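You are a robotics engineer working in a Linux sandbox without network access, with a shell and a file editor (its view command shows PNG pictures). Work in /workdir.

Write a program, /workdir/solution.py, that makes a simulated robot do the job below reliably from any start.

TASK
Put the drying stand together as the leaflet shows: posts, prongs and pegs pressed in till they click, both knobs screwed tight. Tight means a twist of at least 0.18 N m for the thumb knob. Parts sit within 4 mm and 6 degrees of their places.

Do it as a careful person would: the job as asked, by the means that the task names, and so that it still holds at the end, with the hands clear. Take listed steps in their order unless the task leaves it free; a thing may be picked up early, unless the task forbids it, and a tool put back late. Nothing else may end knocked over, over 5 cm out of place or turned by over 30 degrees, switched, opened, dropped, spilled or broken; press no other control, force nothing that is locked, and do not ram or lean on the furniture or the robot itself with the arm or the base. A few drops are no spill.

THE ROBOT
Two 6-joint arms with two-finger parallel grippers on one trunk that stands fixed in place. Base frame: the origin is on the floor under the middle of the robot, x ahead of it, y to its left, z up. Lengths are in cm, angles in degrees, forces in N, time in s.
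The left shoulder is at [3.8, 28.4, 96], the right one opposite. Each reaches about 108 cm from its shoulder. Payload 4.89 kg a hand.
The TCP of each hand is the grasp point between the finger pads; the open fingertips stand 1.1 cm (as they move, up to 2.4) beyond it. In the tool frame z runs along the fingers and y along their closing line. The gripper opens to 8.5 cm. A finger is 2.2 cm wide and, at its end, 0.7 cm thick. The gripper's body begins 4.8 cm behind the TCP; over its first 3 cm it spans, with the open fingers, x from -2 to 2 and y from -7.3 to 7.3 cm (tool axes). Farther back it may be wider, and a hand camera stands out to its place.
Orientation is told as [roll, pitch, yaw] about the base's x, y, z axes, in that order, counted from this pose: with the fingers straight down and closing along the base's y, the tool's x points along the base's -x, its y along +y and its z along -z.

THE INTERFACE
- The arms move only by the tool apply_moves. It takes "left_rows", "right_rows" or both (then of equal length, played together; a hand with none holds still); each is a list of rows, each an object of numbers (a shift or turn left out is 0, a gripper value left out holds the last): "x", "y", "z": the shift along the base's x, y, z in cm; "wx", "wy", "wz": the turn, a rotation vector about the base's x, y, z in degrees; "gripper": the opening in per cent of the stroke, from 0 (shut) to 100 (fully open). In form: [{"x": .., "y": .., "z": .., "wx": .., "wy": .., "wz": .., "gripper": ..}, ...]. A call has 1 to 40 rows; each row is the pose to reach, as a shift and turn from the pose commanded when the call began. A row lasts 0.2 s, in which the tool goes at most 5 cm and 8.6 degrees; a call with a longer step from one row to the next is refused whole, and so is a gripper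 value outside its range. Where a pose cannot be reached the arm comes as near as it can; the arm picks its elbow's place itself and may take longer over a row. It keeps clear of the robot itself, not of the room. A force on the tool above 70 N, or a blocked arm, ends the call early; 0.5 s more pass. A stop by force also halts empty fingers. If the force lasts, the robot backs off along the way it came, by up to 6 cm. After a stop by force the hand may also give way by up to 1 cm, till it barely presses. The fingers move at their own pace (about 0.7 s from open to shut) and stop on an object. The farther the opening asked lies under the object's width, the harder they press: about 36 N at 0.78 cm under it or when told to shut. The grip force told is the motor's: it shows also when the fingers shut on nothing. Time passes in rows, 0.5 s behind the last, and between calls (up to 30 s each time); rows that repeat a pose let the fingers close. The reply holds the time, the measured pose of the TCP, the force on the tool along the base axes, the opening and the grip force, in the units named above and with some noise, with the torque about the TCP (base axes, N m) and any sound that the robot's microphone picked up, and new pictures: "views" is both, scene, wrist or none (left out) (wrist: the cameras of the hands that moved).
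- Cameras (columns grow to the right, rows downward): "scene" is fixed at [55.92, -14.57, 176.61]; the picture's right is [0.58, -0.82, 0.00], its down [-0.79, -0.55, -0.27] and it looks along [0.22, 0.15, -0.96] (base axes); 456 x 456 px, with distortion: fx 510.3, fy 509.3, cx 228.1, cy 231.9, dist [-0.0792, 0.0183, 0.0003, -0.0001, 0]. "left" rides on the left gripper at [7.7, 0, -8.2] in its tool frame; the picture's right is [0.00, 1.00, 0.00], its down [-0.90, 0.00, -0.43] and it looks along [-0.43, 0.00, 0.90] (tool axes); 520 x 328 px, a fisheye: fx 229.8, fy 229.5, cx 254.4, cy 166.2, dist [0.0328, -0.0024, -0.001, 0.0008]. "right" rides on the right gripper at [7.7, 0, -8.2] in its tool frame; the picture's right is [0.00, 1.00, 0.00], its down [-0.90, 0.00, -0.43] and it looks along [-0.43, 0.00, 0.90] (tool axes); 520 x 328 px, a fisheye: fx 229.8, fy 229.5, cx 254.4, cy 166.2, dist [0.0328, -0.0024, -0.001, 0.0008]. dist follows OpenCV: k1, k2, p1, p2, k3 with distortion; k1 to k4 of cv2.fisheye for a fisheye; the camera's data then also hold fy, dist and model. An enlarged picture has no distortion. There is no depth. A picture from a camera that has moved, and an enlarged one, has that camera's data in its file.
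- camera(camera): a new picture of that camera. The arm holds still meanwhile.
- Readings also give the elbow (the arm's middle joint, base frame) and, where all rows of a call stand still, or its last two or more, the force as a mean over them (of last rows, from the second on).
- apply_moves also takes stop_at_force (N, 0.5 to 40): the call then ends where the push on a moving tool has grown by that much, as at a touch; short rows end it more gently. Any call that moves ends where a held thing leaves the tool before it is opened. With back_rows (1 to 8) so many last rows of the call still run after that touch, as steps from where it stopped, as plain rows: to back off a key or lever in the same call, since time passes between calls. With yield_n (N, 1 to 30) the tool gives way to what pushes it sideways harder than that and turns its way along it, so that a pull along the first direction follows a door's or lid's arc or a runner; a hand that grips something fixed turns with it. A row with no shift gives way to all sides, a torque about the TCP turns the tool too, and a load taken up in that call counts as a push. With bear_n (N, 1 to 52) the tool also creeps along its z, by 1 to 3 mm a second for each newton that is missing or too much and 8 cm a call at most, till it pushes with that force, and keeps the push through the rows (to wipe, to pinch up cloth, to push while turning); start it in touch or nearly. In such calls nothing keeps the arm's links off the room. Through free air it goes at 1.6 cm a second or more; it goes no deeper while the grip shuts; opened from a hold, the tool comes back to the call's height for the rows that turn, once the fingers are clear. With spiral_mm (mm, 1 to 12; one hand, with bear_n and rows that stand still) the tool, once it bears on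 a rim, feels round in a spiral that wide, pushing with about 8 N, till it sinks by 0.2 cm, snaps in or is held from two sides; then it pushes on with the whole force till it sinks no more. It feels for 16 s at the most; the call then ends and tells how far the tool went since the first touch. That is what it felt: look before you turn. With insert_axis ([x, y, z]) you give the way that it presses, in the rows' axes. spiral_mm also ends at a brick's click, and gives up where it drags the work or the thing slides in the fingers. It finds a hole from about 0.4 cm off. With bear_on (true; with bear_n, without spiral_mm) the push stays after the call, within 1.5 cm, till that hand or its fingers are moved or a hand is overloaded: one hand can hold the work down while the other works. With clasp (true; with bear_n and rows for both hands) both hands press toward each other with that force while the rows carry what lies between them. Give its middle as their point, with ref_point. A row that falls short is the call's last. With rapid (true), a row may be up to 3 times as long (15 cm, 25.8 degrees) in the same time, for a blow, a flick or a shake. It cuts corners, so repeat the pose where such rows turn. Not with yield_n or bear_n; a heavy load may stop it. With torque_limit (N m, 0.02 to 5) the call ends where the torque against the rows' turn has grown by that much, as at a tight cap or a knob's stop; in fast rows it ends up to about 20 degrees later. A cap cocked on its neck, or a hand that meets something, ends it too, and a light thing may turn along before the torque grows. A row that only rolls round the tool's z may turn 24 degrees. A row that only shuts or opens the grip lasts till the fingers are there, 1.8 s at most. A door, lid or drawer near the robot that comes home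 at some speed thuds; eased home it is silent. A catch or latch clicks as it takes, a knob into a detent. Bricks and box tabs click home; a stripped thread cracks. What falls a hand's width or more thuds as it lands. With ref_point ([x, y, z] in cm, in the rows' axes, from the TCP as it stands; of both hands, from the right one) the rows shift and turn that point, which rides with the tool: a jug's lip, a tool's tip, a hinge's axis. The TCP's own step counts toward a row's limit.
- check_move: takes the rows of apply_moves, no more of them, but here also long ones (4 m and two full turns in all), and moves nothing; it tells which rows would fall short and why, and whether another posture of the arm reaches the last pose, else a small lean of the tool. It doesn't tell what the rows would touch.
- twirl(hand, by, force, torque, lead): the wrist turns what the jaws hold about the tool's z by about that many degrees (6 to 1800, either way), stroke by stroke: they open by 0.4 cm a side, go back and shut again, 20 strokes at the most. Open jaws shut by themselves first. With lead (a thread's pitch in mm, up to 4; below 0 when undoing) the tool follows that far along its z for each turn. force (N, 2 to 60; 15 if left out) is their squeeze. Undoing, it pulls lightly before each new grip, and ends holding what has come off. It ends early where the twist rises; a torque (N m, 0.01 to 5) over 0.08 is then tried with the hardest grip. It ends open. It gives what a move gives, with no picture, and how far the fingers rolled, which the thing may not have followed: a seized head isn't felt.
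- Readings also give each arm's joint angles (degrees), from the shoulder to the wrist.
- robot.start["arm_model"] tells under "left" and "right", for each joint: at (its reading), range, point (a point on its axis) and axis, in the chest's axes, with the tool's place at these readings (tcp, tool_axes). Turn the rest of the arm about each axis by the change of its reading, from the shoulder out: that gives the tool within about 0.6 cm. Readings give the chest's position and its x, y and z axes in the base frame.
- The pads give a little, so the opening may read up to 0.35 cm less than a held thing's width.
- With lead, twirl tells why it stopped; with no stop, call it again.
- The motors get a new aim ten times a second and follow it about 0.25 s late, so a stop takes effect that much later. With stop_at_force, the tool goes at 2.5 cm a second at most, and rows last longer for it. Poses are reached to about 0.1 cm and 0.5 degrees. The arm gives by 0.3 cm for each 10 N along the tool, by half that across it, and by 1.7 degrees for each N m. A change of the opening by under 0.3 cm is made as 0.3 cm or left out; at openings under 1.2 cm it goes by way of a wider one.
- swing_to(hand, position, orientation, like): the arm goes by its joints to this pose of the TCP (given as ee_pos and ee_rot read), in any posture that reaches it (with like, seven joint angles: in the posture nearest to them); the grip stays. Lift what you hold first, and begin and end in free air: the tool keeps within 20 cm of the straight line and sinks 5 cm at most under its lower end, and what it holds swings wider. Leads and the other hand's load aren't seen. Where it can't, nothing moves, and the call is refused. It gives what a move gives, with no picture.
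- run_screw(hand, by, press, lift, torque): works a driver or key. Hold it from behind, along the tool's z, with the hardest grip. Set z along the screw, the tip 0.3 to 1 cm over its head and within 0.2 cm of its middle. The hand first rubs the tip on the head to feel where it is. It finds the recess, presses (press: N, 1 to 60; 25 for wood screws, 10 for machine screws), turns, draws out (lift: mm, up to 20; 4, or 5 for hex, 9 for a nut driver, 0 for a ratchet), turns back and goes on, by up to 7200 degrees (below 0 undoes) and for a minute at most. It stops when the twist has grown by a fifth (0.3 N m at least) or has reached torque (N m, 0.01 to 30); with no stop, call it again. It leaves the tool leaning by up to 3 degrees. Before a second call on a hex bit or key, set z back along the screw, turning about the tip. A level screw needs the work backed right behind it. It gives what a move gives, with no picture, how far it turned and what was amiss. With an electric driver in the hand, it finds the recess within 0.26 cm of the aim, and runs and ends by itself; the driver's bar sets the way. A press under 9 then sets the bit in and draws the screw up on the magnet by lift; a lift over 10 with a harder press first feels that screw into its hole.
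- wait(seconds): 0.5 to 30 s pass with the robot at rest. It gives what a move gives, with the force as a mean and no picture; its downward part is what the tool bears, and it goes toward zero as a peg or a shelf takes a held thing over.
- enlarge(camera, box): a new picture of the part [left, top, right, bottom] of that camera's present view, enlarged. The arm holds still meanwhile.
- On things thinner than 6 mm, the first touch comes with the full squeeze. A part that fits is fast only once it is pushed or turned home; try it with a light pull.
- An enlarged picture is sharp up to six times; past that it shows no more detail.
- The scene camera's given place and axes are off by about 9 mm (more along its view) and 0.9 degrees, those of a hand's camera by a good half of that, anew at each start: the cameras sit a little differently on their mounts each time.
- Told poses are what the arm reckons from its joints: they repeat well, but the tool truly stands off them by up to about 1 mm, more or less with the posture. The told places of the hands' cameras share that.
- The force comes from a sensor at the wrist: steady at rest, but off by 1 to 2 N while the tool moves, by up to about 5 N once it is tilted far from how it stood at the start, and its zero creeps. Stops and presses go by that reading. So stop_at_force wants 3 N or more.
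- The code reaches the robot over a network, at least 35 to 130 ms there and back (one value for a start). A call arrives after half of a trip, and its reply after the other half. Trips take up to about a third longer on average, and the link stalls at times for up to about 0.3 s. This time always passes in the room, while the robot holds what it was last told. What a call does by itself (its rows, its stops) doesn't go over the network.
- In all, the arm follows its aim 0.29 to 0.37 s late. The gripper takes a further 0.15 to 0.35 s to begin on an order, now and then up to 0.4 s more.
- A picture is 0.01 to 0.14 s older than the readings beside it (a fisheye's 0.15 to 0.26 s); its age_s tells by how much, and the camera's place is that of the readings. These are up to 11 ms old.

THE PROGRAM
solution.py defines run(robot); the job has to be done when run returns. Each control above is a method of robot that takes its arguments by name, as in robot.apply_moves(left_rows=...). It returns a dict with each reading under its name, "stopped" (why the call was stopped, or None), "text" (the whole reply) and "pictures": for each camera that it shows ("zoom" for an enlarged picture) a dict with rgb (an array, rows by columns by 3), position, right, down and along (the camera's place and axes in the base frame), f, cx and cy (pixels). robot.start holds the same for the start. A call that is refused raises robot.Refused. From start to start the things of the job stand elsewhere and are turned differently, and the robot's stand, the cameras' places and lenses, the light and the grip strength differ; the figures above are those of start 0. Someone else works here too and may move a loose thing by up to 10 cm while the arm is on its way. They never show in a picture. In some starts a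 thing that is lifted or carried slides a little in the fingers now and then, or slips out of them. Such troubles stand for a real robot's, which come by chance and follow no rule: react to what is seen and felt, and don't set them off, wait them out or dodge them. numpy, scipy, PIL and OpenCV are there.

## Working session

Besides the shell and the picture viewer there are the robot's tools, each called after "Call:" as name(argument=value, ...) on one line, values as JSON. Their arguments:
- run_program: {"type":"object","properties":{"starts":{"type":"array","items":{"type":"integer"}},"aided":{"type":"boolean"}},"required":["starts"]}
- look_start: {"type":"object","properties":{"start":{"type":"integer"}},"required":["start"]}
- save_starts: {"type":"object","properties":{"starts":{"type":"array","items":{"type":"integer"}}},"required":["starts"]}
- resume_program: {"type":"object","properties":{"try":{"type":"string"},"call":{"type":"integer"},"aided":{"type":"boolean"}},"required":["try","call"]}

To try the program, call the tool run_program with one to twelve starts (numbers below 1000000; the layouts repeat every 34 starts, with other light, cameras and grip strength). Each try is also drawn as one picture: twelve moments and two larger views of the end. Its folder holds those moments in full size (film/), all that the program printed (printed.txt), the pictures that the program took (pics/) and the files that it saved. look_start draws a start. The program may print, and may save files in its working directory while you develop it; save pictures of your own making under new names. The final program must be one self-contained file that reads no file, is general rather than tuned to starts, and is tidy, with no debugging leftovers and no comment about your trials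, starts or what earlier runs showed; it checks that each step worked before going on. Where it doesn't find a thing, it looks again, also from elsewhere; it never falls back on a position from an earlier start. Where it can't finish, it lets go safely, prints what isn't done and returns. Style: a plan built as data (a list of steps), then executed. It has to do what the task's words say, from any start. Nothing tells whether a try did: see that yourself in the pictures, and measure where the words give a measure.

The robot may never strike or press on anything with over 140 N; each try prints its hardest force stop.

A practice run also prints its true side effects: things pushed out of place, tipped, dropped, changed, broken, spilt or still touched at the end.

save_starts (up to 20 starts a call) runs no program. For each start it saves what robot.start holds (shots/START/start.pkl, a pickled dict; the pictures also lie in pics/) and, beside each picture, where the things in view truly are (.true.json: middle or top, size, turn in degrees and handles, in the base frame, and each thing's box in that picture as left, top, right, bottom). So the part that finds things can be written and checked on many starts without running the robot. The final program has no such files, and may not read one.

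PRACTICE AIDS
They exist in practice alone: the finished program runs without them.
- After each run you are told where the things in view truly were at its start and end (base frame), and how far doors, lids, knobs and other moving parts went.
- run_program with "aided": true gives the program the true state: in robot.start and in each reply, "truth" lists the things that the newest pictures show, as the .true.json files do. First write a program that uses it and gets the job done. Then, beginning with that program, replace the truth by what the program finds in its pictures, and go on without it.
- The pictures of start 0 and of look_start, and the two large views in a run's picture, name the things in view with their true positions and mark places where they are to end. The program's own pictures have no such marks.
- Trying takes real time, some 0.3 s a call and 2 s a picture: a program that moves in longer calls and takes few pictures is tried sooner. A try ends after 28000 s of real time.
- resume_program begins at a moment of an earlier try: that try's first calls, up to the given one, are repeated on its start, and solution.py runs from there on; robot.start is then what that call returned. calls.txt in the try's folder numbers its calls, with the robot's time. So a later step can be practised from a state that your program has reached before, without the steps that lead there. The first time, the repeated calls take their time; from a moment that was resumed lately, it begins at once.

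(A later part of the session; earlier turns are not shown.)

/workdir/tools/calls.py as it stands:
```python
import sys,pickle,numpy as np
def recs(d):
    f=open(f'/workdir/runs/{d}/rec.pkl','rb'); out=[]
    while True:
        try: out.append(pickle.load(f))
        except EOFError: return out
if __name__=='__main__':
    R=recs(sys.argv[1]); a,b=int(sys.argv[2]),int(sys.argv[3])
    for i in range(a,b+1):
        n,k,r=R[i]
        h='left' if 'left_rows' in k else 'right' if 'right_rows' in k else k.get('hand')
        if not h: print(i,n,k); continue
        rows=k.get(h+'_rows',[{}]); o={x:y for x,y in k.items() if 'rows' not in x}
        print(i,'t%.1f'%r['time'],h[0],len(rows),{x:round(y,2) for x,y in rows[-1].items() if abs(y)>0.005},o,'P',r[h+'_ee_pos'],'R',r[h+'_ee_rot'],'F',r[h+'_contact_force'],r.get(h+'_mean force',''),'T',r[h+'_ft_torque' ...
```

```bash
cd /workdir; cat src/50_vision.py src/dev_rec.py; cat tools/lg.sh
```

```text
# ---------------------------------------------------------------------------- seeing

# A colour is a stretch in the plane (log R/G, log G/B), counted from the grey of the mat.
COLOURS = {"white": ((-0.06, -0.02), (0.015, 0.015), 0.028),
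           "rim": ((-0.05, -0.05), (0.03, 0.03), 0.045),
           "steel": ((-0.04, -0.04), (0.27, 0.33), 0.07),
           "cream": ((0.0, 0.17), (0.09, 0.35), 0.04),
           "wood": ((0.15, 0.23), (0.29, 0.44), 0.035),
           "board": ((0.2, 0.14), (0.3, 0.26), 0.028),
           "green": ((-0.18, 0.25), (-0.29, 0.41), 0.055)}
TONES = np.array([[0.3, 2, 0], [0.5, -2, 2], [0.2, 0, -2]], np.float32)
PIXEL_OFFSET = 0.25
WHITE_LEVEL = 264


@dataclass
class Camera:
    """What has been learnt about a camera: the error of its mount, and its colour cast."""
    mount: np.ndarray = field(default_factory=lambda: np.zeros(6))
    grey: np.ndarray = None


class View:
    """One picture with its lens, and the spheres of the robot that hide part of it."""

    def __init__(self, picture, camera, screens):
        self.camera, self.screens, self.marks = camera, screens, []
        left, _, right = np.linalg.svd(np.c_[picture["right"], picture["down"], picture["along"]])
        self.told = pose(picture["position"])
        self.told[:3, :3] = left @ right
        self.model, self.distortion = picture.get("model"), picture.get("dist")
        self.focal = np.array([picture["f"], picture.get("fy", picture["f"])])
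        self.centre = np.array([picture["cx"], picture["cy"]]) - PIXEL_OFFSET * bool(self.model)
        self.blur = 1.0 if self.model else 1.6
        rgb = picture["rgb"].astype(np.float32)
        self.size = np.array(rgb.shape[1::-1])
        self.tones = rgb @ TONES
        light = -np.log(1 - cv2.GaussianBlur(rgb, (0, 0), 0.6 * self.blur) / WHITE_LEVEL)
        red, green, blue = cv2.split(np.log(light + 0.015))
        self.hues = cv2.merge([red - green, green - blue, green])
        if camera.grey is None:
            camera.grey = self.commonest_hue()
        self.hues[..., :2] -= camera.grey

    @property
    def frame(self):
        return self.told @ pose(self.camera.mount[:3], self.camera.mount[3:])

    @property
    def eye(self):
        return self.frame[:3, 3]

    def scale(self, points):
        """How many pixels a centimetre takes at these points."""
        return self.focal[0] / length(points - self.eye)

    def pixels(self, points):
        frame = self.frame
        local = (points - frame[:3, 3]) @ frame[:3, :3]
        flat, depth, k = local[..., :2], local[..., 2:], self.distortion
        if self.model == "fisheye":
            radius = length(flat)[..., None] + 1e-9
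            angle = np.minimum(np.arctan2(radius, depth), 1.5)
            flat = flat / radius * angle * np.polyval([*k[::-1], 1], angle ** 2)
        else:
            flat = flat / np.maximum(depth, 0.01)
            if self.model:
                square = np.minimum((flat ** 2).sum(axis=-1, keepdims=True), 1)
                tangent = np.array([k[3], k[2]])
                flat = (flat * (np.polyval([k[4], k[1], k[0], 1], square) + 2 * (flat @ tangent)[..., None])
                        + square * tangent)
        return flat * self.focal + self.centre

    def within(self, pixels, margin=2.0):
        margin = np.asarray(margin)[..., None]
        inside = ((pixels > margin) & (pixels < self.size - 1 - margin)).all(axis=-1)
        if self.model == "fisheye":
            inside &= length(pixels - self.centre) < 0.47 * self.size[0] - margin[..., 0]
        return inside

    @staticmethod
    def sample(layers, pixels):
        flat = pixels.reshape(-1, 2).astype(np.float32)
        padded = np.resize(flat, (len(flat) // 1000 + 1, 1000, 2))
        values = cv2.remap(layers, padded, None, cv2.INTER_LINEAR, borderMode=cv2.BORDER_REPLICATE)
        return values.reshape(-1, 3)[:len(flat)].reshape(*pixels.shape[:-1], 3)

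    def commonest_hue(self):
        """The colour that most of the table's working area shows, which is the grey mat's."""
        pixels = self.pixels(grid((66, 96), (-25, 45), 1.0) + TABLE * UP)
        hues = self.sample(self.hues, pixels[self.within(pixels)])
        hues = hues[hues[:, 2] > -1.4, :2]
        alike = length(hues[::5, None] - hues) < 0.03
        return hues[alike[alike.sum(axis=1).argmax()]].mean(axis=0)

    def shows(self, points, solids):
        """Which points lie in the picture with neither the robot nor a solid in front."""
        eye = self.eye
        rays, far = unit(points - eye), length(points - eye)
        free = self.within(self.pixels(points))
        centres = self.screens[:, :3] - eye
        along = rays @ centres.T
        free &= ~((along > 0) & (along - self.screens[:, 3] < far[:, None])
                  & (length(centres) ** 2 - along ** 2 < self.screens[:, 3] ** 2)).any(axis=1)
        for solid in solids:
            free &= solid.entry(eye, rays) > far - 0.15
        return free


def likeness(hues, colour):
    """How well these hues fit a colour, from 0 to 1; the hue of a highlight is less sure."""
    start, end, spread = COLOURS[colour]
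    spread = spread * (1 + 4 * np.clip(hues[..., 2] - 0.15, 0, 1.2) ** 1.5)
    run, offset = np.subtract(end, start), hues[..., :2] - start
    offset = offset - np.clip(offset @ run / (run @ run), 0, 1)[..., None] * run
    return np.exp(-0.5 * (offset ** 2).sum(axis=-1) / spread ** 2)


def border_likeness(inner, outer, colour):
    """How well pairs of hues fit the inside and the outside of an edge of a thing of this colour."""
    step = inner[..., 2] - outer[..., 2]
    if colour == "dark":
        return np.clip(-step / 0.35, 0, 1)
    if colour in ("steel", "rim"):
        return np.minimum(1, length((inner - outer) * (3, 3, 1)) / 0.25) * likeness(inner, colour)
    same_light = np.exp(-(np.maximum(step, 0) / 0.2) ** 2) if colour != "board" else 1
    return likeness(inner, colour) * (1 - likeness(outer, colour) * same_light)


@dataclass
class Edges:
    """Points on a thing's edges, in its frame, each with its tangent and the way to the outside."""
    points: np.ndarray
    tangents: np.ndarray
    outward: np.ndarray
    colours: np.ndarray

    def __getitem__(self, chosen):
        return Edges(*(values[chosen] for values in vars(self).values()))

    def __len__(self):
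        return len(self.points)


def trace(polygon, normal, spacing, fewest, colour):
    """Evenly spaced edge points round a convex polygon; normal(points) is the plane's normal there."""
    sides = np.roll(polygon, -1, axis=0) - polygon
    run = np.r_[0, np.cumsum(length(sides))]
    count = int(max(fewest, run[-1] / spacing))
    along = (np.arange(count) + 0.5) * run[-1] / count
    side = np.searchsorted(run, along) - 1
    tangents = unit(sides[side])
    points = polygon[side] + (along - run[side])[:, None] * tangents
    outward = unit(np.cross(tangents, normal(points)))
    outward *= np.sign((outward * (points - polygon.mean(axis=0))).sum(axis=1))[:, None]
    return Edges(points, tangents, outward, np.full(count, colour, "U8"))


def outline(shape, frame, eye, spacing, fewest=20):
    """The edges that a thing in this pose shows to the eye: its silhouette, holes and rims."""
    eye = place(inverse(frame), eye)
    found = []
    for solid in shape.solids:
        if not solid.colour:
            continue
        rays = unit(solid.corners - eye)
        axis = unit(rays.mean(axis=0))
        flat = (rays / np.maximum(rays @ axis, 0.02)[:, None]) @ np.linalg.svd(axis[None])[2][1:].T
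        hull = cv2.convexHull(np.float32(1000 * flat), returnPoints=False)[:, 0]
        edges = trace(solid.corners[hull], lambda points: points - eye, spacing, fewest, solid.colour)
        rays = unit(edges.points + 0.04 * edges.outward - eye)
        bare = np.ones(len(edges), bool)
        for other in shape.solids:
            if other is not solid and other.colour == solid.colour:
                bare &= np.isinf(other.entry(eye, rays))
        found.append(edges[bare])
    for polygons, colour in ((shape.holes, "dark"), (shape.rims, "rim")):
        found += [trace(polygon, lambda points: UP, spacing, fewest, colour) for polygon in polygons
                  if unit(eye - polygon[0])[2] > 0.25]
    return Edges(*map(np.concatenate, zip(*(vars(edges).values() for edges in found))))


def visible_outline(thing, view, things, spacing=None):
    spacing = spacing or max(5 * view.blur / view.scale(thing.middle),
                             thing.shape.girth / (160 if view.model else 600))
    edges = outline(thing.shape, thing.pose, view.eye, spacing)
    others = [solid for other in things if other is not thing for solid in other.solids]
    points = place(thing.pose, edges.points + 0.04 * edges.outward)
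    return edges[view.shows(points, others + thing.solids)]


def pad_marks(tool, gap, eye):
    """The finger pads and their free edges, which show a hand's camera where it sits."""
    tip = fingertip(gap)
    pads = Shape("pads", [box((-PAD_HALF_WIDTH, PAD_HALF_WIDTH), (side, side + np.copysign(0.7, side)),
                              (tip - PAD_LENGTH, tip), "dark") for side in (gap / 2, -gap / 2)])
    edges = outline(pads, tool, eye, 0.1)
    across, behind = np.abs(edges.points[:, 1]) - gap / 2, tip - edges.points[:, 2]
    return Thing(pads, tool), edges[(behind < 0.4) | (across < 0.01) & (behind < 1.5)]


def measure_edges(view, frame, edges, reach):
    """Look across each edge point, up to reach to either side, for the edge in the picture.

    Gives the pixels found, the normals there, and how well each looks like the edge sought.
    """
    points = place(frame, edges.points)
    pixels = view.pixels(points)
    along = unit(view.pixels(points + 0.01 * edges.tangents @ frame[:3, :3].T) - pixels)
    normals = along[:, ::-1] * (1, -1)
    out = view.pixels(points + 0.01 * edges.outward @ frame[:3, :3].T) - pixels
    normals *= np.sign((normals * out).sum(axis=1))[:, None]
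    radius = np.clip(reach * view.scale(points), 1.5 * view.blur, 40)
    depth = round(3.5 * view.blur)
    count = int(2 * radius.max()) + depth + 1
    offsets = np.arange(-count, count + 1) / 2
    lines = pixels[:, None] + offsets[:, None] * normals[:, None]
    tones = sum(view.sample(view.tones, lines + side * along[:, None]) for side in (-1, 0, 1)) / 3
    slope = 2 * ndimage.gaussian_filter1d(tones, 1.3 * view.blur, axis=1, order=1)
    strength = length(slope)
    hues = view.sample(view.hues, lines)
    inner, outer = np.roll(hues, depth, axis=1), np.roll(hues, -depth, axis=1)
    fit = np.zeros(strength.shape)
    for colour in set(edges.colours):
        rows = edges.colours == colour
        fit[rows] = border_likeness(inner[rows], outer[rows], colour)
    peak = (strength >= np.roll(strength, 1, axis=1)) & (strength > np.roll(strength, -1, axis=1))
    peak &= (np.abs(offsets) <= radius[:, None]) & (strength > 2.5 / view.blur)
    merit = peak * np.sqrt(strength) * (fit + 0.1) * np.exp(-0.5 * (offsets / radius[:, None]) ** 2)
    rows, best = np.arange(len(edges)), merit[:, 1:-1].argmax(axis=1) + 1
    before, top, after = (strength[rows, best + step] for step in (-1, 0, 1))
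    offset = offsets[best] + 0.25 * (before - after) / np.minimum(before - 2 * top + after, -1e-6)
    seen = pixels + offset[:, None] * normals
    found = (merit[rows, best] > 0) & view.within(seen, 3 * view.blur)
    return np.where(found[:, None], seen, pixels), normals, found * (fit[rows, best] + 0.1) / 1.1


def refine(loose, views, things, reaches, cameras=()):
    """Fit things, and the mounts of cameras, to the edges in the views.

    loose maps each thing to how far it may well be off: three shifts and three turns, along
    its own axes and about its hinge.  Gives for each thing the share of its edges that fit, as
    a mean over their colours.
    """
    starts = {thing: thing.pose for thing in loose}
    scales = np.array([*loose.values()] + [(0.6, 0.6, 0.6, 0.6, 0.6, 0.6)] * len(cameras), float)

    def adopt(values):
        changes = values.reshape(-1, 6) * scales
        for (thing, start), change in zip(starts.items(), changes):
            thing.pose = start @ pose(thing.hinge + change[:3], change[3:]) @ pose(-thing.hinge)
        for camera, change in zip(cameras, changes[len(starts):]):
            camera.mount = change

    def misses(thing, view, edges, seen, normals):
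        return ((view.pixels(place(thing.pose, edges.points)) - seen) * normals).sum(axis=1)

    def residuals(values):
        adopt(values)
        return np.concatenate([values] + [weight * misses(*sight) for sight, weight in weighted])

    values = np.concatenate([np.zeros(6 * len(starts))] + [camera.mount / 0.6 for camera in cameras])
    for reach in reaches:
        sights = []
        for view in views:
            subjects = [(thing, visible_outline(thing, view, things)) for thing in loose]
            for thing, edges in subjects + (view.marks if cameras and reach < 0.5 else []):
                if len(edges):
                    seen, normals, fit = measure_edges(view, thing.pose, edges, reach)
                    noise = max(0.45 * view.blur, reach * view.scale(thing.middle) / 6)
                    sights.append(((thing, view, edges, seen, normals), fit, noise))
        for _ in range(3):
            weighted = [(sight, np.sqrt(fit / (noise ** 2 + misses(*sight) ** 2 / 2) / 4))
                        for sight, fit, noise in sights]
            values = least_squares(residuals, values, method="lm", max_nfev=2).x
            adopt(values)
    tallies = {thing: {} for thing in loose}
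    for sight, fit, noise in sights:
        good, colours = (fit > 0.3) * np.exp(-0.5 * (misses(*sight) / noise / 1.8) ** 2), sight[2].colours
        for colour in set(colours):
            tallies.get(sight[0], {}).setdefault(colour, []).extend(good[colours == colour])
    return {thing: np.mean([np.mean(good) for good in kinds.values() if len(good) > 8] or [0.0])
            for thing, kinds in tallies.items()}


def agreement(thing, views, things):
    """How closely a thing's edges lie on those in the views, from 0 to 1.

    In each view the few edges that run across count as much as those that run upright.
    """
    shares = []
    for view in views:
        edges = visible_outline(thing, view, things, 3 * view.blur / view.scale(thing.middle))
        if len(edges):
            seen, normals, fit = measure_edges(view, thing.pose, edges, 0.1)
            misses = length(seen - view.pixels(place(thing.pose, edges.points))) / view.blur
            good, across = (fit > 0.3) * np.exp(-0.5 * misses ** 2), np.abs(normals[:, 1]) > 0.7
            shares += [good[some].mean() for some in (across, ~across) if some.sum() > 4]
    return np.mean(shares or [0.0])


def scores_in(view, shape, frame, shifts, things, depth, count):
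    """How well the colours on either side of a thing's edges fit, from 0 to 1, for each shift.

    Edges that cannot be seen count as a poor fit.
    """
    edges = outline(shape, frame, view.eye, shape.girth / 60, 4)
    edges = edges[np.unique(np.linspace(0, len(edges) - 1, count).astype(int))]
    points = place(frame, edges.points)
    across = depth * edges.outward @ frame[:3, :3].T
    spots = points + shifts[:, None]
    inner, outer = view.pixels(spots - across), view.pixels(spots + across)
    known = view.within(outer)
    if things is not None:
        known &= view.shows(points + shifts.mean(axis=0),
                            [solid for other in things for solid in other.solids])
    inner, outer = view.sample(view.hues, inner), view.sample(view.hues, outer)
    fit = np.zeros(known.shape)
    for colour in set(edges.colours):
        some = edges.colours == colour
        fit[:, some] = border_likeness(inner[:, some], outer[:, some], colour)
    weights = np.where(known, 1, 0.3)
    return (weights * np.where(known, fit, 0.25)).sum(axis=1) / weights.sum(axis=1)


def search(shape, frames, shifts, views, depth, things=None):
    """Try a thing in these poses, each moved by these shifts; gives (score, pose), the best first.

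    If the shifts are small, things may list what can hide it.
    """
    results = []
    for frame in frames:
        alive = shifts
        for count, survivors in ((14, 150), (90, 40))[len(shifts) < 300:]:
            scores = np.mean([scores_in(view, shape, frame, alive, things, depth, count)
                              for view in views], axis=0)
            best = np.argsort(-scores)[:survivors]
            alive, scores = alive[best], scores[best]
        results += [(score, shifted(frame, shift)) for score, shift in zip(scores, alive)]
    return sorted(results, key=lambda result: -result[0])


# ---- development recorder
import pickle as _pk, time as _tm, traceback as _tb, sys as _sys
class _Rec:
    def __init__(s, robot):
        s._r = robot; s.start = robot.start; s.Refused = robot.Refused; s.n = -1; s.t = 0; s.truth = []
        s._put('start', {}, robot.start)
    def _put(s, name, k, r):
        r = dict(r); r['pictures'] = {c: {**p, 'rgb': cv2.imencode('.jpg', p['rgb'], [1, 98, cv2.IMWRITE_JPEG_SAMPLING_FACTOR, cv2.IMWRITE_JPEG_SAMPLING_FACTOR_444])[1]} for c, p in (r.get('pictures') or {}).items()}
        with open('rec.pkl', 'wb' if name == 'start' else 'ab') as f: _pk.dump((name, k, r), f)
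        s.n += 1; s.t = r.get('time', s.t); s.truth = r.get('truth') if r['pictures'] else s.truth
        if r.get('heard') or (r.get('stopped') and 'as was asked' not in r['stopped']): L('!!', r.get('heard'), r.get('stopped'))
    def __getattr__(s, name):
        def call(**k):
            r = getattr(s._r, name)(**k); s._put(name, k, r); return r
        return call
def _f(x):
    if isinstance(x, Thing): return '%s(%.2f,%.2f,%.2f y%.1f t%.1f)' % (x.shape.name, *x.pose[:3, 3], heading(x.pose), lean(x.pose))
    if isinstance(x, (np.ndarray, list, tuple)): return '[' + ' '.join(map(_f, x)) + ']'
    if isinstance(x, (float, np.floating)): return '%.2f' % x
    return str(x)
def L(*a):
    with open('log.txt', 'a') as f: f.write('%d t%.0f ' % (REC.n, REC.t) + ' '.join(map(_f, a)) + '\n')
def _true(t):
    c = [o for o in REC.truth or [] if o['name'].endswith(t.shape.name)]
    if not c: return ''
    o = min(c, key=lambda o: length(t.middle[:2] - o['centre'][:2])); return 'T%s z%.1f y%d t%d' % (o['centre'], o['foot_top_z'][0], o['yaw'], o['tilt'])
def _wrap(name, after=None, before=None):
    f = globals()[name]
    def g(*a, **k):
        x = before and before(*a, **k); r = f(*a, **k)
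        if after: after(r, x, *a, **k)
        return r
    globals()[name] = g
def _snap(cell, tag):
    st = dict(things=[(next(k for k, v in globals().items() if v is t.shape), t.pose, t.grip, t.seat) for t in cell.things], held={h: cell.things.index(p) for h, p in cell.held.items() if p in cell.things},
              cams={k: (c.mount, c.grey) for k, c in cell.body.cameras.items()}, aim=dict(cell.body.aim), n=REC.n, tag=tag, t=REC.t, tools={h: cell.body.tool(h) for h in HANDS})
    with open('state.pkl', 'ab') as f: _pk.dump(st, f)
_SH = []
_wrap('refine', lambda r, x, *a, **k: _SH.extend(r.values()))
_wrap('attempt', None, lambda cell, step: (L('==', step.name), _snap(cell, step.name)))
_wrap('review', lambda r, x, cell: L(' review', [t.shape.name for t in cell.things]))
_wrap('find', lambda r, x, cell, shape: L('found', r, _true(r), 'q', _SH[-5:]))
_wrap('measure', lambda r, x, part, *a: L(' measure', part, '->', r))
_wrap('plan_transfer', lambda r, t, part, *a: L(' plan', part.shape.name, r and (r.hand, r.cost, 'tilt', lean(r.grip @ TOOL_DOWN), r.grip[:3, 3]), '%.1fs' % (_tm.process_time() - t)), lambda *a: _tm.process_time())
_wrap('is_gone', lambda r, n, t, *a: len(_SH) > n and _SH[-1] < .4 and L('  gone?', t.shape.name, _SH[-1]), lambda *a: len(_SH))
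_AG = []
_wrap('agreement', lambda r, x, *a: _AG.append(r))
_wrap('refit_load', lambda r, g, cell, h, v: L('  load', 'a', [_AG.pop(0) for _ in list(_AG)], 'dfoot', (inverse(g[0] @ inverse(cell.held[h].grip)) )[:3, 3], 'rot', turn_between(np.eye(4), inverse(g[0] @ inverse(cell.held[h].grip))) , cell.held[h], _true(cell.held[h]), 'gap', cell.body.gap(h)), lambda cell, h, v: (_snap(cell, 'load'), (cell.held[h].grip, _SH[-1]))[1])
_wrap('line_up', lambda r, x, cell, h, step: L('  lined', 'q', _SH[-2:], cell.base, 'sweep', r[0].sweep, 'turn', turn_between(cell.carried(h).pose, r[1])))
_wrap('lower', lambda r, x, cell, h, p, lowest, f: L('  down', f, '->', r, 'lat', (cell.carried(h).pose[:3, 3] - p)[:2], 'F', cell.body.force(h) - cell.body.idle[h]))
_wrap('stroke', lambda r, x, b, h, axis, angle, *a, **k: angle > 0 and L('   stroke', angle, r, 'z', b.tool(h)[2, 3], 'F', b.force(h) - b.idle[h], 'tw', twist(b, h, axis), 'gap', b.gap(h)))
_wrap('tighten', lambda r, x, b, h, axis, sweep, idle: L('   tighten', r, 'idle', idle))
_wrap('close_on', lambda r, x, cell, t: t.part.shape is not KNOB and L('  grip', cell.body.readings[t.hand + '_grasp_force'], cell.body.gap(t.hand)))
_wrap('reach_for', lambda r, x, cell, t, v: L('  reach', t.hand, t.part, _true(t.part), 'q', _SH[-2:], 'sweep', v.sweep))
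_wrap('confirm_board', lambda r, x, *a: L('  board', _SH[-16:]))
_wrap('is_fast', lambda r, x, *a: L('  fast', r))
_wrap('seen_in_seat', lambda r, x, cell, step, v, g: L('  sits', r, _SH[-1], r and _true(r), cell.base, _true(cell.base)))
_push = Body.bear_more
def _p(s, h, force):
    r = _push(s, h, force)
    L('   more', force, 'z', s.tool(h)[2, 3], 'F', s.force(h) - s.idle[h])
    return r
Body.bear_more = _p
_ti = Trouble.__init__
def _t(s, *a): _ti(s, *a); L('TROUBLE', *a); _TR.append('%d:%s' % (REC.t, a[0][:50]))
Trouble.__init__ = _t; _TR = []
_run = run; TRIES = 3
def _restore(robot):
    import glob
    for p in sorted(glob.glob('/workdir/runs/*/state.pkl'))[::-1]:
        with open(p, 'rb') as f:
            while True:
                try: st = _pk.load(f)
                except Exception: break
                if abs(st.get('t', -9) - robot.start['time']) < 3 and st['tag'] != 'load' and all(length(np.array(robot.start[h + '_ee_pos']) - st['tools'][h][:3, 3]) < .3 for h in HANDS):
                    cell = Cell(robot); cell.things = [Thing(globals()[n], *r) for n, *r in st['things']]
                    cell.held = {h: cell.things[i] for h, i in st['held'].items()}; cell.body.aim = st['aim']
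                    for k, (m, g) in st['cams'].items(): cell.body.cameras[k].mount, cell.body.cameras[k].grey = m, g
                    cell.scene = cell.body.look('scene') if cell.things else None
                    L('resumed', p, st['n'], st['tag']); return cell, st['tag']
def _resume(robot):
    cell, tag = _restore(robot); plan = make_plan()
    plan = plan[[s.name for s in plan].index(tag):]
    if 'experiment' in globals(): return experiment(cell, plan)
    globals()['Cell'] = lambda r: cell; globals()['make_plan'] = lambda: plan
    _run(robot)
def run(robot):
    global REC
    REC = _Rec(robot); t = _tm.time(), _tm.process_time()
    try: _resume(REC) if robot.start.get('time', 0) > 1 else _run(REC)
    except Exception: L(_tb.format_exc()); print(_tb.format_exc()[-400:])
    print(_TR[:8], 'wall %.0f cpu %.0f' % (_tm.time() - t[0], _tm.process_time() - t[1]))
#!/bin/bash
# lg.sh RUN from to : log lines between two calls
awk -v a=$2 -v b=$3 '$1>=a && $1<=b' /workdir/runs/$1/log.txt | grep -v "plan .* None" | cut -c1-${4:-190}
```

```bash
cd /workdir; for s in 1 2 3 4 5 6 7 9 10 12 13 15; do echo "--- $s"; grep -E "TROUBLE|!!.*(pop|thud|crack|left)" runs/021_start$s/log.txt | cut -c1-110 | tr '\n' ';'; echo; done
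```

```text
--- 1
182 t503 TROUBLE the holder is not where it was;260 t676 !! None stopped in row 7 (left hand): the held thing left the tool; the commanded pose is now the mea;260 t676 TROUBLE stopped in row 7 (left hand): the held thing left the tool; the commanded pose is now the mea;471 t1170 !! pop stopped in row 7 (left hand): the force on the tool changed by as much as was asked; the comm;682 t1636 TROUBLE the peg does not go in;713 t1686 TROUBLE the peg does not go in;744 t1737 TROUBLE the peg does not go in;
--- 2
114 t248 TROUBLE the prong is not where it was;223 t508 TROUBLE the fingers have missed the knob;306 t779 TROUBLE the knob is nowhere to be seen;576 t1424 !! thud stopped in row 12 (right hand): the held thing left the tool; the commanded pose is now the ;576 t1424 TROUBLE stopped in row 12 (right hand): the held thing left the tool; the commanded pose is now the ;
--- 3
135 t263 TROUBLE the rail has caught on one side;519 t1110 TROUBLE the holder does not go in;
--- 4
117 t232 TROUBLE the post does not click;
--- 5
113 t232 TROUBLE the prong is not where it was;124 t264 TROUBLE the prong is not where it was;176 t372 TROUBLE the rail does not go in;
--- 6
241 t538 TROUBLE the fingers have missed the knob;
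--- 7
87 t188 !! None stopped in row 9 (left hand): the held thing left the tool; the commanded pose is now the meas;87 t188 TROUBLE stopped in row 9 (left hand): the held thing left the tool; the commanded pose is now the meas;107 t238 TROUBLE no way to take the post to its place;132 t300 TROUBLE no way to take the post to its place;
--- 9
234 t512 !! pop None;244 t538 TROUBLE the peg is not where it was;
--- 10
164 t328 TROUBLE the rail has caught on one side;319 t651 !! None stopped in row 15 (left hand): the torque grew by the amount asked; the commanded pose is now;371 t794 TROUBLE the fingers have missed the knob;484 t1100 TROUBLE the knob is nowhere to be seen;660 t1466 TROUBLE the fingers have missed the knob;772 t1769 TROUBLE the knob is nowhere to be seen;
--- 12
379 t887 TROUBLE the prong does not go in;489 t1075 TROUBLE the peg does not go in;522 t1126 TROUBLE the peg does not go in;545 t1167 TROUBLE the holder is not where it was;
--- 13
311 t694 !! pop stopped in row 6 (left hand): the force on the tool changed by as much as was asked; the comma;314 t699 !! pop stopped in row 9 (left hand): the force on the tool changed by as much as was asked; the comma;316 t702 !! pop None;413 t890 TROUBLE the fingers have missed the knob;593 t1280 TROUBLE the peg does not go in;656 t1386 TROUBLE the peg does not go in;689 t1439 TROUBLE the peg does not go in;752 t1557 TROUBLE the holder does not go in;
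--- 15
145 t315 TROUBLE the rail has caught on one side;253 t542 TROUBLE the fingers have missed the knob;330 t797 TROUBLE the knob is nowhere to be seen;433 t1062 !! None stopped in row 17 (right hand): the held thing left the tool; the commanded pose is now the ;440 t1079 TROUBLE the fingers have missed the knob;
```

```bash
cd /workdir; tools/lg.sh 021_start6 170 262 170
```

```text
174 t350  plan knob [left 3.09 tilt 12.00 [-0.28 0.00 2.90]] 0.3s
180 t358   reach left knob(93.30,32.04,93.75 y62.8 t0.0) T[93.3, 32.2, 94.7] z93.7 y-101 t0 q [0.77 0.88] sweep 150
183 t363    more 3.96 z 96.65 F [-0.40 0.26 3.25]
184 t368    stroke 150 150 z 96.62 F [3.64 5.92 0.84] tw -0.00 gap 3.01
189 t383    stroke 150 150 z 96.56 F [2.74 4.92 -1.96] tw 0.03 gap 2.97
194 t398    stroke 150 150 z 96.56 F [2.64 4.92 -2.16] tw 0.04 gap 2.87
199 t414    stroke 150 150 z 96.50 F [1.84 3.52 -1.96] tw 0.03 gap 2.87
204 t428    stroke 150 150 z 96.50 F [2.24 5.92 0.24] tw 0.03 gap 2.90
209 t444    stroke 150 150 z 96.49 F [3.94 5.22 -2.26] tw -0.01 gap 3.01
214 t458    stroke 150 150 z 96.48 F [3.24 5.22 -2.76] tw 0.01 gap 3.01
219 t474    stroke 150 150 z 96.47 F [4.34 5.12 -2.36] tw 0.01 gap 2.90
224 t489    stroke 150 150 z 96.44 F [2.74 5.42 -2.46] tw -0.01 gap 2.87
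229 t505    stroke 150 150 z 96.38 F [4.94 3.82 -2.06] tw -0.01 gap 2.83
234 t521    stroke 150 150 z 96.46 F [4.64 6.92 -0.76] tw -0.03 gap 2.55
241 t538 TROUBLE the fingers have missed the knob
241 t538 == knob 1
243 t542  review [base board post post prong prong peg peg leaflet rail holder knob]
249 t554   sits knob(93.47,32.20,93.06 y2.8 t0.4) 0.73 T[93.4, 32.2, 94.2] z93.2 y61 t0 base(81.61,26.96,74.00 y2.8 t0.0) T[81.6, 27.1, 76.1] z74.0 y3 t0
249 t554  plan knob [left 3.24 tilt 12.00 [-0.28 0.00 2.90]] 0.3s
255 t565   reach left knob(93.43,32.10,93.06 y62.8 t0.0) T[93.4, 32.2, 94.2] z93.2 y61 t0 q [0.77 0.95] sweep 150
258 t570    more 8.00 z 96.02 F [-0.02 0.05 7.54]
259 t571    more 6.46 z 96.02 F [-1.27 -0.43 12.95]
260 t573    stroke 8 8 z 96.01 F [-1.81 -1.18 12.34] tw 0.04 gap 2.87
261 t575    stroke 8 8 z 95.99 F [-2.71 0.62 11.74] tw 0.04 gap 2.87
262 t576    stroke 8 8 z 95.98 F [-5.31 0.12 11.94] tw 0.04 gap 2.87
```

```bash
cd /workdir; tools/lg.sh 021_start1 455 480 150; echo; tools/lg.sh 021_start9 222 246 150; echo; tools/lg.sh 021_start13 298 330 150
```

```text
461 t1149   reach left knob(68.64,2.73,74.00 y-25.9 t0.0) T[68.7, 2.7, 75.0] z74.0 y-165 t0 q [0.83 0.68] sweep 0.00
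464 t1154   load a [0.83 0.91] dfoot [-0.05 -0.02 0.14] rot [-0.00 0.04 -0.00] knob(68.65,2.72,77.12 y-25.7 t0.4) T[68.6, 2.7, 78.3] z77.2 y-166 t0 ga
467 t1162   load a [0.51 0.51] dfoot [-0.14 0.09 0.00] rot [0.03 0.05 0.01] knob(85.65,33.64,96.10 y170.4 t0.4) T[85.7, 33.5, 97.2] z96.2 y30 t0 gap 2
468 t1164   lined q [0.44 0.97] base(81.28,21.59,74.00 y-89.7 t0.0) sweep 270 turn [0.33 -0.25 -0.06]
471 t1170 !! pop stopped in row 7 (left hand): the force on the tool changed by as much as was asked; the commanded pose now lies on the row's line, a
471 t1170   down 4.00 -> 0.75 lat [-0.01 0.00] F [0.52 0.77 0.04]
474 t1175   down 4.00 -> 0.76 lat [-0.05 -0.04] F [0.62 0.67 0.24]
475 t1176    more 3.76 z 96.60 F [0.61 0.60 3.02]
476 t1179    stroke 40 40 z 96.61 F [0.82 0.67 3.74] tw 0.05 gap 2.89
478 t1182    more -6 z 96.82 F [1.38 -1.02 -4.31]
479 t1183    more 6 z 96.61 F [1.30 0.54 -0.80]
479 t1183   fast True
480 t1186    stroke 50 50 z 96.59 F [2.52 -0.43 -0.66] tw 0.06 gap 2.89

222 t494    stroke 8 8 z 96.12 F [-4.82 1.70 13.42] tw 0.01 gap 2.97
223 t495    stroke 8 8 z 96.14 F [-4.22 2.40 12.22] tw 0.02 gap 2.97
224 t497    stroke 8 8 z 96.14 F [-4.52 3.00 12.52] tw 0.02 gap 2.97
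225 t498    stroke 8 8 z 96.13 F [-3.92 2.30 12.52] tw 0.01 gap 2.97
226 t500    stroke 8 8 z 96.13 F [-4.12 3.30 12.52] tw 0.02 gap 2.97
227 t502    stroke 8 8 z 96.09 F [-4.22 2.50 12.12] tw 0.02 gap 2.97
228 t503    stroke 8 8 z 96.08 F [-3.92 3.00 12.72] tw 0.06 gap 2.97
229 t505    stroke 8 8 z 96.08 F [-3.82 3.00 12.62] tw 0.08 gap 2.97
230 t507    stroke 8 8 z 96.11 F [-4.42 3.50 12.62] tw 0.18 gap 2.97
231 t508    stroke 3 3 z 96.11 F [-4.02 2.90 12.22] tw 0.25 gap 2.97
232 t509    stroke 3 3 z 96.10 F [-4.42 3.00 12.82] tw 0.32 gap 2.97
233 t511    tighten [85.40 True] idle -0.01
234 t512 !! pop None
240 t526   sits knob(83.33,15.24,93.11 y-82.2 t0.3) 0.72 T[83.3, 15.2, 94.1] z93.1 y117 t0 base(77.11,26.46,74.00 y-82.3 t0.0) T[77.2, 26.5, 76.1] z74
240 t526 == knob 2
240 t526  plan knob [left 5.09 tilt 24.00 [0.61 0.00 2.96]] 0.4s
244 t538   gone? prong 0.22
244 t538   gone? peg 0.25
244 t538   gone? peg 0.15
244 t538 TROUBLE the peg is not where it was
244 t538 == knob 2

298 t667   reach left knob(82.58,-7.22,74.80 y-135.4 t0.0) T[82.5, -7.3, 75.8] z74.8 y-77 t0 q [0.56 0.96] sweep 0.00
301 t672   load a [0.78 0.73] dfoot [0.03 0.03 -0.00] rot [-0.00 0.03 0.00] knob(82.57,-7.08,78.07 y-135.6 t0.3) T[82.4, -7.3, 79.0] z77.9 y-76 t0 gap
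305 t684   load a [0.54 0.55] dfoot [-0.08 0.07 0.01] rot [0.03 0.11 -0.01] knob(81.51,40.63,96.13 y175.8 t0.5) T[81.4, 40.6, 97.1] z96.0 y-125 t0 gap
308 t688   lined q [0.47 0.82] base(76.28,28.92,74.00 y-93.6 t0.0) sweep 270 turn [0.15 0.05 0.70]
311 t694 !! pop stopped in row 6 (left hand): the force on the tool changed by as much as was asked; the commanded pose now lies on the row's line, as
311 t694   down 4.00 -> 1.04 lat [0.03 0.03] F [0.04 0.16 1.33]
312 t696 !! snap None
314 t699 !! pop stopped in row 9 (left hand): the force on the tool changed by as much as was asked; the commanded pose now lies on the row's line, as
314 t699   down 4.00 -> 0.77 lat [0.05 -0.03] F [0.04 -0.24 1.83]
315 t701 !! snap None
315 t701    more 2.17 z 96.96 F [0.13 -0.02 2.25]
316 t702 !! pop None
316 t702    more 1.75 z 96.96 F [0.18 0.03 4.63]
317 t705    stroke 40 40 z 96.98 F [0.24 -0.34 5.33] tw -0.06 gap 2.95
319 t707    more -6 z 97.30 F [0.48 -0.13 -0.23]
320 t709    more 6 z 96.95 F [0.29 -0.22 -0.10]
320 t709   fast False
325 t718   down 4.00 -> 0.78 lat [-0.01 0.05] F [0.44 0.86 0.83]
326 t720    more 3.17 z 96.99 F [0.02 1.77 4.02]
327 t722    stroke 40 40 z 96.97 F [0.74 -0.64 4.63] tw -0.03 gap 2.95
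329 t725    more -6 z 97.18 F [0.17 -1.57 -1.79]
330 t726    more 6 z 96.97 F [0.21 -0.67 0.58]
330 t726   fast False
```

```bash
cd /workdir; grep -nE "==|!!|sits|TROUBLE|tighten" runs/021_start13/log.txt | cut -c1-170 | head -50; python tools/calls.py 021_start13 309 321
```

```text
1:2 t4 == post 1
26:78 t175 !! snap None
28:82 t182   sits post(79.82,16.66,74.74 y-94.6 t0.1) 0.98 T[79.9, 16.7, 84.3] z74.8 y-4 t0 base(75.97,29.01,74.00 y-93.9 t0.0) T[76.1, 28.9, 76.1] z74.0 y-94 t0
29:82 t182 == post 2
56:125 t251   sits post(81.35,40.58,74.89 y-94.1 t0.2) 0.96 T[81.5, 40.6, 84.4] z74.9 y-94 t0 base(75.90,28.91,74.00 y-93.9 t0.0) T[76.1, 28.9, 76.1] z74.0 y-94 t0
57:125 t251 == rail
74:181 t363   sits rail(80.77,28.55,92.02 y-94.0 t0.1) 0.68 T[80.7, 28.7, 92.5] z91.8 y-94 t180 base(76.14,28.83,74.00 y-93.9 t0.0) T[76.1, 28.9, 76.1] z74.0 y-94 t0
75:181 t363 == knob 1
121:279 t627    tighten [108.40 True] idle 0.00
122:286 t644   sits None 0.85 None base(76.14,28.77,74.00 y-94.0 t0.0) T[76.3, 28.9, 76.1] z74.0 y-93 t0
123:292 t656   sits knob(80.12,16.63,93.01 y-93.9 t0.7) 0.75 T[80.2, 16.7, 94.0] z93.0 y-26 t0 base(76.14,28.77,74.00 y-94.0 t0.0) T[76.3, 28.9, 76.1] z74.0 y-93 t0
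124:292 t656 == knob 2
130:311 t694 !! pop stopped in row 6 (left hand): the force on the tool changed by as much as was asked; the commanded pose now lies on the row's line, as far along as th
132:312 t696 !! snap None
133:314 t699 !! pop stopped in row 9 (left hand): the force on the tool changed by as much as was asked; the commanded pose now lies on the row's line, as far along as th
135:315 t701 !! snap None
137:316 t702 !! pop None
198:413 t890 TROUBLE the fingers have missed the knob
199:413 t890 == knob 2
201:421 t906   sits knob(81.33,40.67,93.46 y-93.7 t0.4) 0.78 T[81.4, 40.7, 94.6] z93.6 y-173 t0 base(76.28,28.92,74.00 y-93.6 t0.0) T[76.2, 29.0, 76.1] z74.0 y-93 t0
213:455 t1022 !! snap None
238:478 t1061    tighten [193.22 False] idle 0.04
254:498 t1101    tighten [98.40 True] idle 0.04
255:505 t1115   sits knob(81.62,40.87,93.09 y-93.6 t0.4) 0.81 T[81.4, 40.9, 94.0] z93.0 y-175 t0 base(76.28,28.92,74.00 y-93.6 t0.0) T[76.3, 29.1, 76.1] z74.0 y-93 t0
256:505 t1115 == prong 1
267:525 t1155 !! snap None
269:529 t1162   sits prong(73.95,43.01,75.85 y-93.3 t1.2) 0.93 T[73.9, 43.0, 83.4] z75.9 y-143 t0 base(76.05,28.99,73.99 y-93.1 t0.0) T[76.3, 29.1, 76.1] z74.0 y-93 t0
270:529 t1162 == prong 2
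281:549 t1201 !! snap None
283:553 t1207   sits prong(73.54,36.21,75.80 y-92.8 t1.1) 0.95 T[73.6, 36.2, 83.4] z75.9 y-143 t0 base(76.04,29.10,73.99 y-92.9 t0.0) T[76.3, 29.1, 76.1] z74.0 y-93 t0
284:553 t1207 == peg 1
301:593 t1280 TROUBLE the peg does not go in
302:593 t1280 == peg 1
313:613 t1310 !! snap None
315:617 t1317   sits peg(73.19,29.42,75.92 y-92.8 t0.2) 0.91 T[73.4, 29.5, 80.7] z75.9 y-133 t1 base(76.10,29.04,73.99 y-92.9 t0.0) T[76.3, 29.1, 76.1] z74.0 y-93 t0
316:617 t1317 == peg 2
332:656 t1386 TROUBLE the peg does not go in
333:656 t1386 == peg 2
345:689 t1439 TROUBLE the peg does not go in
346:689 t1439 == peg 2
357:709 t1470 !! snap None
359:713 t1477   sits peg(72.92,22.64,75.92 y-92.8 t0.6) 0.94 T[73.0, 22.7, 80.7] z75.9 y-142 t1 base(76.19,29.08,73.99 y-92.9 t0.0) T[76.3, 29.1, 76.1] z74.0 y-93 t0
360:713 t1477 == holder
375:752 t1557 TROUBLE the holder does not go in
376:752 t1557 == holder
387:785 t1613   sits holder(72.54,16.02,77.16 y-92.9 t0.4) 0.75 T[72.6, 16.0, 81.8] z77.4 y-173 t0 base(76.09,29.17,73.99 y-92.9 t0.0) T[76.3, 29.1, 76.1] z74.0 y-93 t0
309 t690.4 l 6 {'x': 0.13, 'y': -0.05, 'z': -1.46} {'stop_at_force': 8.0} P [81.1, 40.48, 97.66] R [0.2, 24.2, 175.8] F [0.0, 1.8, 0.0]  T [-0.23, 0.03, -0.06] g 2.95  
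310 t691.9 l 4 {'x': -0.05, 'y': 0.09, 'z': -0.51} {'stop_at_force': 8.0} P [81.07, 40.57, 97.11] R [0.2, 24.2, 175.8] F [-0.2, 1.6, 0.0]  T [-0.22, 0.0, -0.07] g 2.95  
311 t693.8 l 11 {'z': -1.05} {'stop_at_force': 4.0} P [81.08, 40.6, 97.0] R [0.2, 24.2, 175.8] F [-0.1, 1.5, 1.1]  T [-0.19, 0.0, -0.06] g 2.95 pop stopped in row 6 (left hand): the force on the tool changed 
312 t695.5 l 5 {'x': 0.03, 'y': -0.04, 'z': 0.9} {'stop_at_force': 8.0} P [81.04, 40.59, 97.84] R [0.2, 24.2, 175.8] F [-0.3, 1.1, -0.8]  T [-0.15, -0.06, -0.04] g 2.95 snap 
313 t697.0 l 4 {'x': 0.07, 'y': -0.03, 'z': -0.44} {'stop_at_force': 8.0} P [81.12, 40.51, 97.39] R [0.2, 24.2, 175.8] F [-0.8, 1.6, -0.1]  T [-0.22, -0.08, -0.05] g 2.95  
314 t699.4 l 10 {'z': -0.88} {'stop_at_force': 4.0} P [81.16, 40.53, 96.98] R [0.2, 24.2, 175.8] F [-0.1, 1.1, 1.6]  T [-0.15, 0.04, -0.05] g 2.95 pop stopped in row 9 (left hand): the force on the tool changed 
315 t700.7 l 3 {'x': 0.01, 'z': -0.11} {} P [81.15, 40.53, 96.96] R [0.2, 24.3, 175.8] F [0.2, 1.6, 2.3] [-0.01, 1.32, 2.02] T [-0.23, 0.01, -0.08] g 2.95 snap 
316 t702.0 l 3 {'x': 0.01, 'z': -0.09} {} P [81.13, 40.53, 96.96] R [0.2, 24.4, 175.8] F [-0.3, 1.5, 4.8] [0.04, 1.37, 4.4] T [-0.19, -0.03, -0.07] g 2.95 pop 
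317 t704.8 l 10 {'x': -0.01, 'y': 0.37, 'z': -0.01, 'wz': -40.0} {} P [81.08, 40.89, 96.98] R [-0.1, 24.4, 135.6] F [0.1, 1.0, 5.1]  T [-0.13, 0.0, -0.05] g 2.95  
318 t706.1 l 3 {'x': -0.02, 'y': 0.11, 'z': 0.22} {} P [81.15, 41.01, 97.0] R [0.0, 24.3, 135.6] F [-0.3, 0.7, 0.8] [-0.03, 0.49, 1.57] T [-0.16, -0.03, -0.04] g 2.95  
319 t707.4 l 3 {'x': -0.02, 'y': 0.02, 'z': 0.31} {} P [81.14, 41.01, 97.3] R [0.0, 24.3, 135.6] F [0.4, 1.3, -0.6] [0.34, 1.21, -0.46] T [-0.19, 0.04, -0.08] g 2.95  
320 t708.8 l 3 {'x': 0.02, 'y': -0.02, 'z': -0.31} {} P [81.14, 41.01, 96.95] R [0.0, 24.2, 135.6] F [0.2, 0.5, -0.6] [0.15, 1.12, -0.33] T [-0.11, 0.03, -0.04] g 2.95  
321 t710.4 l 7 {'z': 0.7} {'stop_at_force': 4.0} P [81.17, 40.91, 97.23] R [-0.1, 24.2, 135.6] F [0.1, 1.0, -1.5]  T [-0.16, 0.01, -0.08] g 2.95  stopped in row 5 (left hand): the force on the tool changed 
```

```bash
cd /workdir; tools/lg.sh 021_start13 95 125 150; echo; tools/lg.sh 021_start4 95 145 150; grep -c "snap" runs/021_start*/log.txt; grep -h "fast" runs/021_start*/log.txt | wc -l
```

```text
97 t205   lined q [0.76 0.78] base(75.90,28.91,74.00 y-93.9 t0.0) sweep 0.00 turn [0.15 0.16 0.10]
100 t211   down 4.00 -> 2.05 lat [-0.02 -0.03] F [-0.58 0.01 2.02]
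101 t213   down 8.00 -> 2.05 lat [-0.02 -0.04] F [0.12 0.21 1.42]
104 t222   down 4.00 -> 0.69 lat [0.05 0.04] F [0.02 -0.09 0.92]
105 t223    more 7 z 90.99 F [-0.72 0.42 5.27]
106 t224    more 7 z 90.93 F [-1.88 0.37 10.61]
107 t226    more 3.50 z 90.89 F [-3.33 0.07 13.43]
108 t227    more 3.50 z 90.88 F [-3.31 0.21 16.92]
109 t228    more 3.50 z 90.83 F [-5.56 -0.20 20.49]
110 t230    more 3.50 z 90.81 F [-6.40 -0.23 22.18]
111 t231    more 3.50 z 90.80 F [-6.47 0.45 25.48]
112 t232    more 3.50 z 90.68 F [-6.47 -0.08 27.61]
113 t234    more 3.50 z 90.45 F [-6.84 -0.58 27.32]
114 t235    more 3.50 z 90.36 F [-5.99 0.01 27.43]
115 t236    more 3.50 z 90.12 F [-6.46 -0.59 27.53]
116 t238    more 3.50 z 89.93 F [-6.25 -0.64 27.53]
117 t239    more 3.50 z 89.80 F [-6.28 -0.69 27.67]
118 t240    more 3.50 z 89.61 F [-5.75 -0.25 27.69]
120 t243    more -6 z 89.64 F [-0.78 -0.63 -6.20]
121 t244    more 6 z 89.62 F [-1.49 -1.13 -1.61]
121 t244   fast True
125 t251   sits post(81.35,40.58,74.89 y-94.1 t0.2) 0.96 T[81.5, 40.6, 84.4] z74.9 y-94 t0 base(75.90,28.91,74.00 y-93.9 t0.0) T[76.1, 28.9, 76.1] z74
125 t251 == rail
125 t251  plan rail [left 1.48 tilt 0.00 [-5.00 0.00 2.72]] 0.2s
125 t251  plan rail [right 3.53 tilt 22.00 [-5.92 0.00 3.98]] 2.2s

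95 t195   down 4.00 -> 1.96 lat [0.02 -0.02] F [0.68 0.49 1.11]
96 t197   down 8.00 -> 1.96 lat [0.07 -0.02] F [0.88 0.69 0.61]
99 t202   down 4.00 -> 2.70 lat [-0.01 0.02] F [1.58 0.69 0.61]
102 t210   down 4.00 -> 0.95 lat [-0.02 0.00] F [-0.32 0.59 -0.09]
103 t211    more 7 z 91.28 F [-0.99 0.67 5.89]
104 t212    more 7 z 91.26 F [-3.01 -0.08 12.99]
105 t214    more 3.50 z 91.24 F [-3.09 0.64 14.84]
106 t215    more 3.50 z 91.19 F [-4.98 -0.06 18.17]
107 t216    more 3.50 z 90.86 F [-3.46 -0.09 16.74]
108 t217    more 3.50 z 90.84 F [-3.42 0.85 18.12]
109 t219    more 3.50 z 90.53 F [-1.92 0.17 15.99]
110 t220    more 3.50 z 90.50 F [-2.47 0.91 18.90]
111 t221    more 3.50 z 90.18 F [-1.16 -0.44 15.74]
112 t222    more 3.50 z 90.14 F [-2.47 0.69 18.34]
113 t224    more 3.50 z 89.17 F [-1.62 -0.11 9.66]
115 t226    more -6 z 89.46 F [0.09 0.59 0.06]
116 t228    more 6 z 89.24 F [0.75 0.71 1.90]
116 t228   fast False
117 t232 TROUBLE the post does not click
117 t232 == post 2
121 t234   load a [0.90 0.86 0.86] dfoot [0.25 0.06 0.09] rot [-0.23 -2.00 0.00] post(74.46,26.89,79.74 y13.5 t2.0) T[74.9, 26.9, 88.5] z79.0 y-77 t2 
124 t239   lined q [0.92 0.81] base(76.31,39.65,74.00 y103.4 t0.0) sweep 0.00 turn [0.41 0.14 0.03]
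127 t247   down 4.00 -> 0.79 lat [-0.00 -0.03] F [0.01 0.74 2.28]
128 t248    more 7 z 89.16 F [-0.65 0.99 8.62]
129 t250    more 3.50 z 89.15 F [-0.77 0.39 10.67]
130 t251    more 3.50 z 89.13 F [-0.32 0.88 13.99]
131 t252 !! snap None
131 t252    more 3.50 z 89.00 F [-1.94 -0.31 16.43]
135 t259   sits post(74.68,26.88,74.80 y103.7 t0.1) 0.98 T[74.7, 26.8, 84.3] z74.8 y-76 t0 base(76.31,39.65,74.00 y103.4 t0.0) T[76.3, 39.6, 76.1] z74
135 t259 == rail
135 t259  plan rail [left 1.58 tilt 0.00 [-5.00 0.00 2.72]] 0.3s
141 t270   reach left rail(70.97,-11.55,74.00 y82.3 t0.0) T[70.9, -11.6, 74.6] z74.0 y-98 t0 q [0.72 0.79] sweep 0.00
142 t272   grip 21.60 2.20
144 t274   load a [0.79 0.80 0.81] dfoot [0.09 0.04 -0.03] rot [0.01 0.34 -0.19] rail(71.07,-11.68,77.19 y82.4 t0.3) T[71.0, -11.7, 77.8] z77.2 y-98 t
runs/021_start1/log.txt:5
runs/021_start10/log.txt:6
runs/021_start12/log.txt:6
runs/021_start13/log.txt:8
runs/021_start15/log.txt:2
runs/021_start2/log.txt:6
runs/021_start3/log.txt:6
runs/021_start4/log.txt:6
runs/021_start5/log.txt:2
runs/021_start6/log.txt:6
runs/021_start7/log.txt:1
runs/021_start9/log.txt:6
27
```

```bash
cd /workdir; for s in 1 2 3 4 5 6 7 9 10 12 13 15; do echo "--- $s: $(grep -E "==|!! (snap|pop)|fast" runs/021_start$s/log.txt | awk '{ if ($3=="==") printf "| %s%s ", $4,$5; else if ($3=="!!") printf "%s ", $4; else printf "f%s ", substr($4,1,1)}')"; done
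```

```text
--- 1: | post1 snap | post2 | post2 fT | rail | rail | knob1 fT | knob2 pop fT snap | prong1 snap | prong2 snap | peg1 snap | peg2 | peg2 | peg2 
--- 2: | post1 snap | post2 snap | rail | rail | knob1 fT | knob1 | knob1 | knob2 fT | prong1 snap | prong2 | prong2 snap | peg1 snap | peg2 snap | holder 
--- 3: | post1 snap | post2 snap | rail | rail | knob1 fT | knob2 fT | prong1 snap | prong2 snap | peg1 snap | peg2 snap | holder | holder 
--- 4: | post1 snap | post2 fF | post2 snap | rail | knob1 fT | knob2 fT | prong1 snap | prong2 snap | peg1 snap | peg2 snap | holder 
--- 5: | post1 snap | post2 snap | rail | rail | rail 
--- 6: | post1 snap | post2 snap | rail | knob1 fT | knob1 | knob2 fT | prong1 snap | prong2 snap | peg1 snap | peg2 snap | holder 
--- 7: | post1 snap | post2 | post2 | post2 
--- 9: | post1 snap | post2 snap | rail | knob1 fT pop | knob2 | knob2 fF fT | prong1 snap | prong2 snap | peg1 snap | peg2 snap | holder 
--- 10: | post1 snap | post2 snap | rail | rail | knob1 fT | knob1 | knob1 | knob2 fT | knob2 | knob2 | prong1 snap | prong2 snap | peg1 snap | peg2 snap | holder 
--- 12: | post1 snap | post2 snap | rail | knob1 fT | knob2 fT | prong1 | prong1 snap | prong2 snap | peg1 snap | peg2 | peg2 | peg2 snap | holder | holder 
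--- 13: | post1 snap | post2 fT | rail | knob1 fT | knob2 pop snap pop snap pop fF fF fF fF fT | knob2 snap | prong1 snap | prong2 snap | peg1 | peg1 snap | peg2 | peg2 | peg2 snap | holder | holder 
--- 15: | post1 snap | post2 snap | rail | rail | knob1 fT | knob1 | knob1 
```

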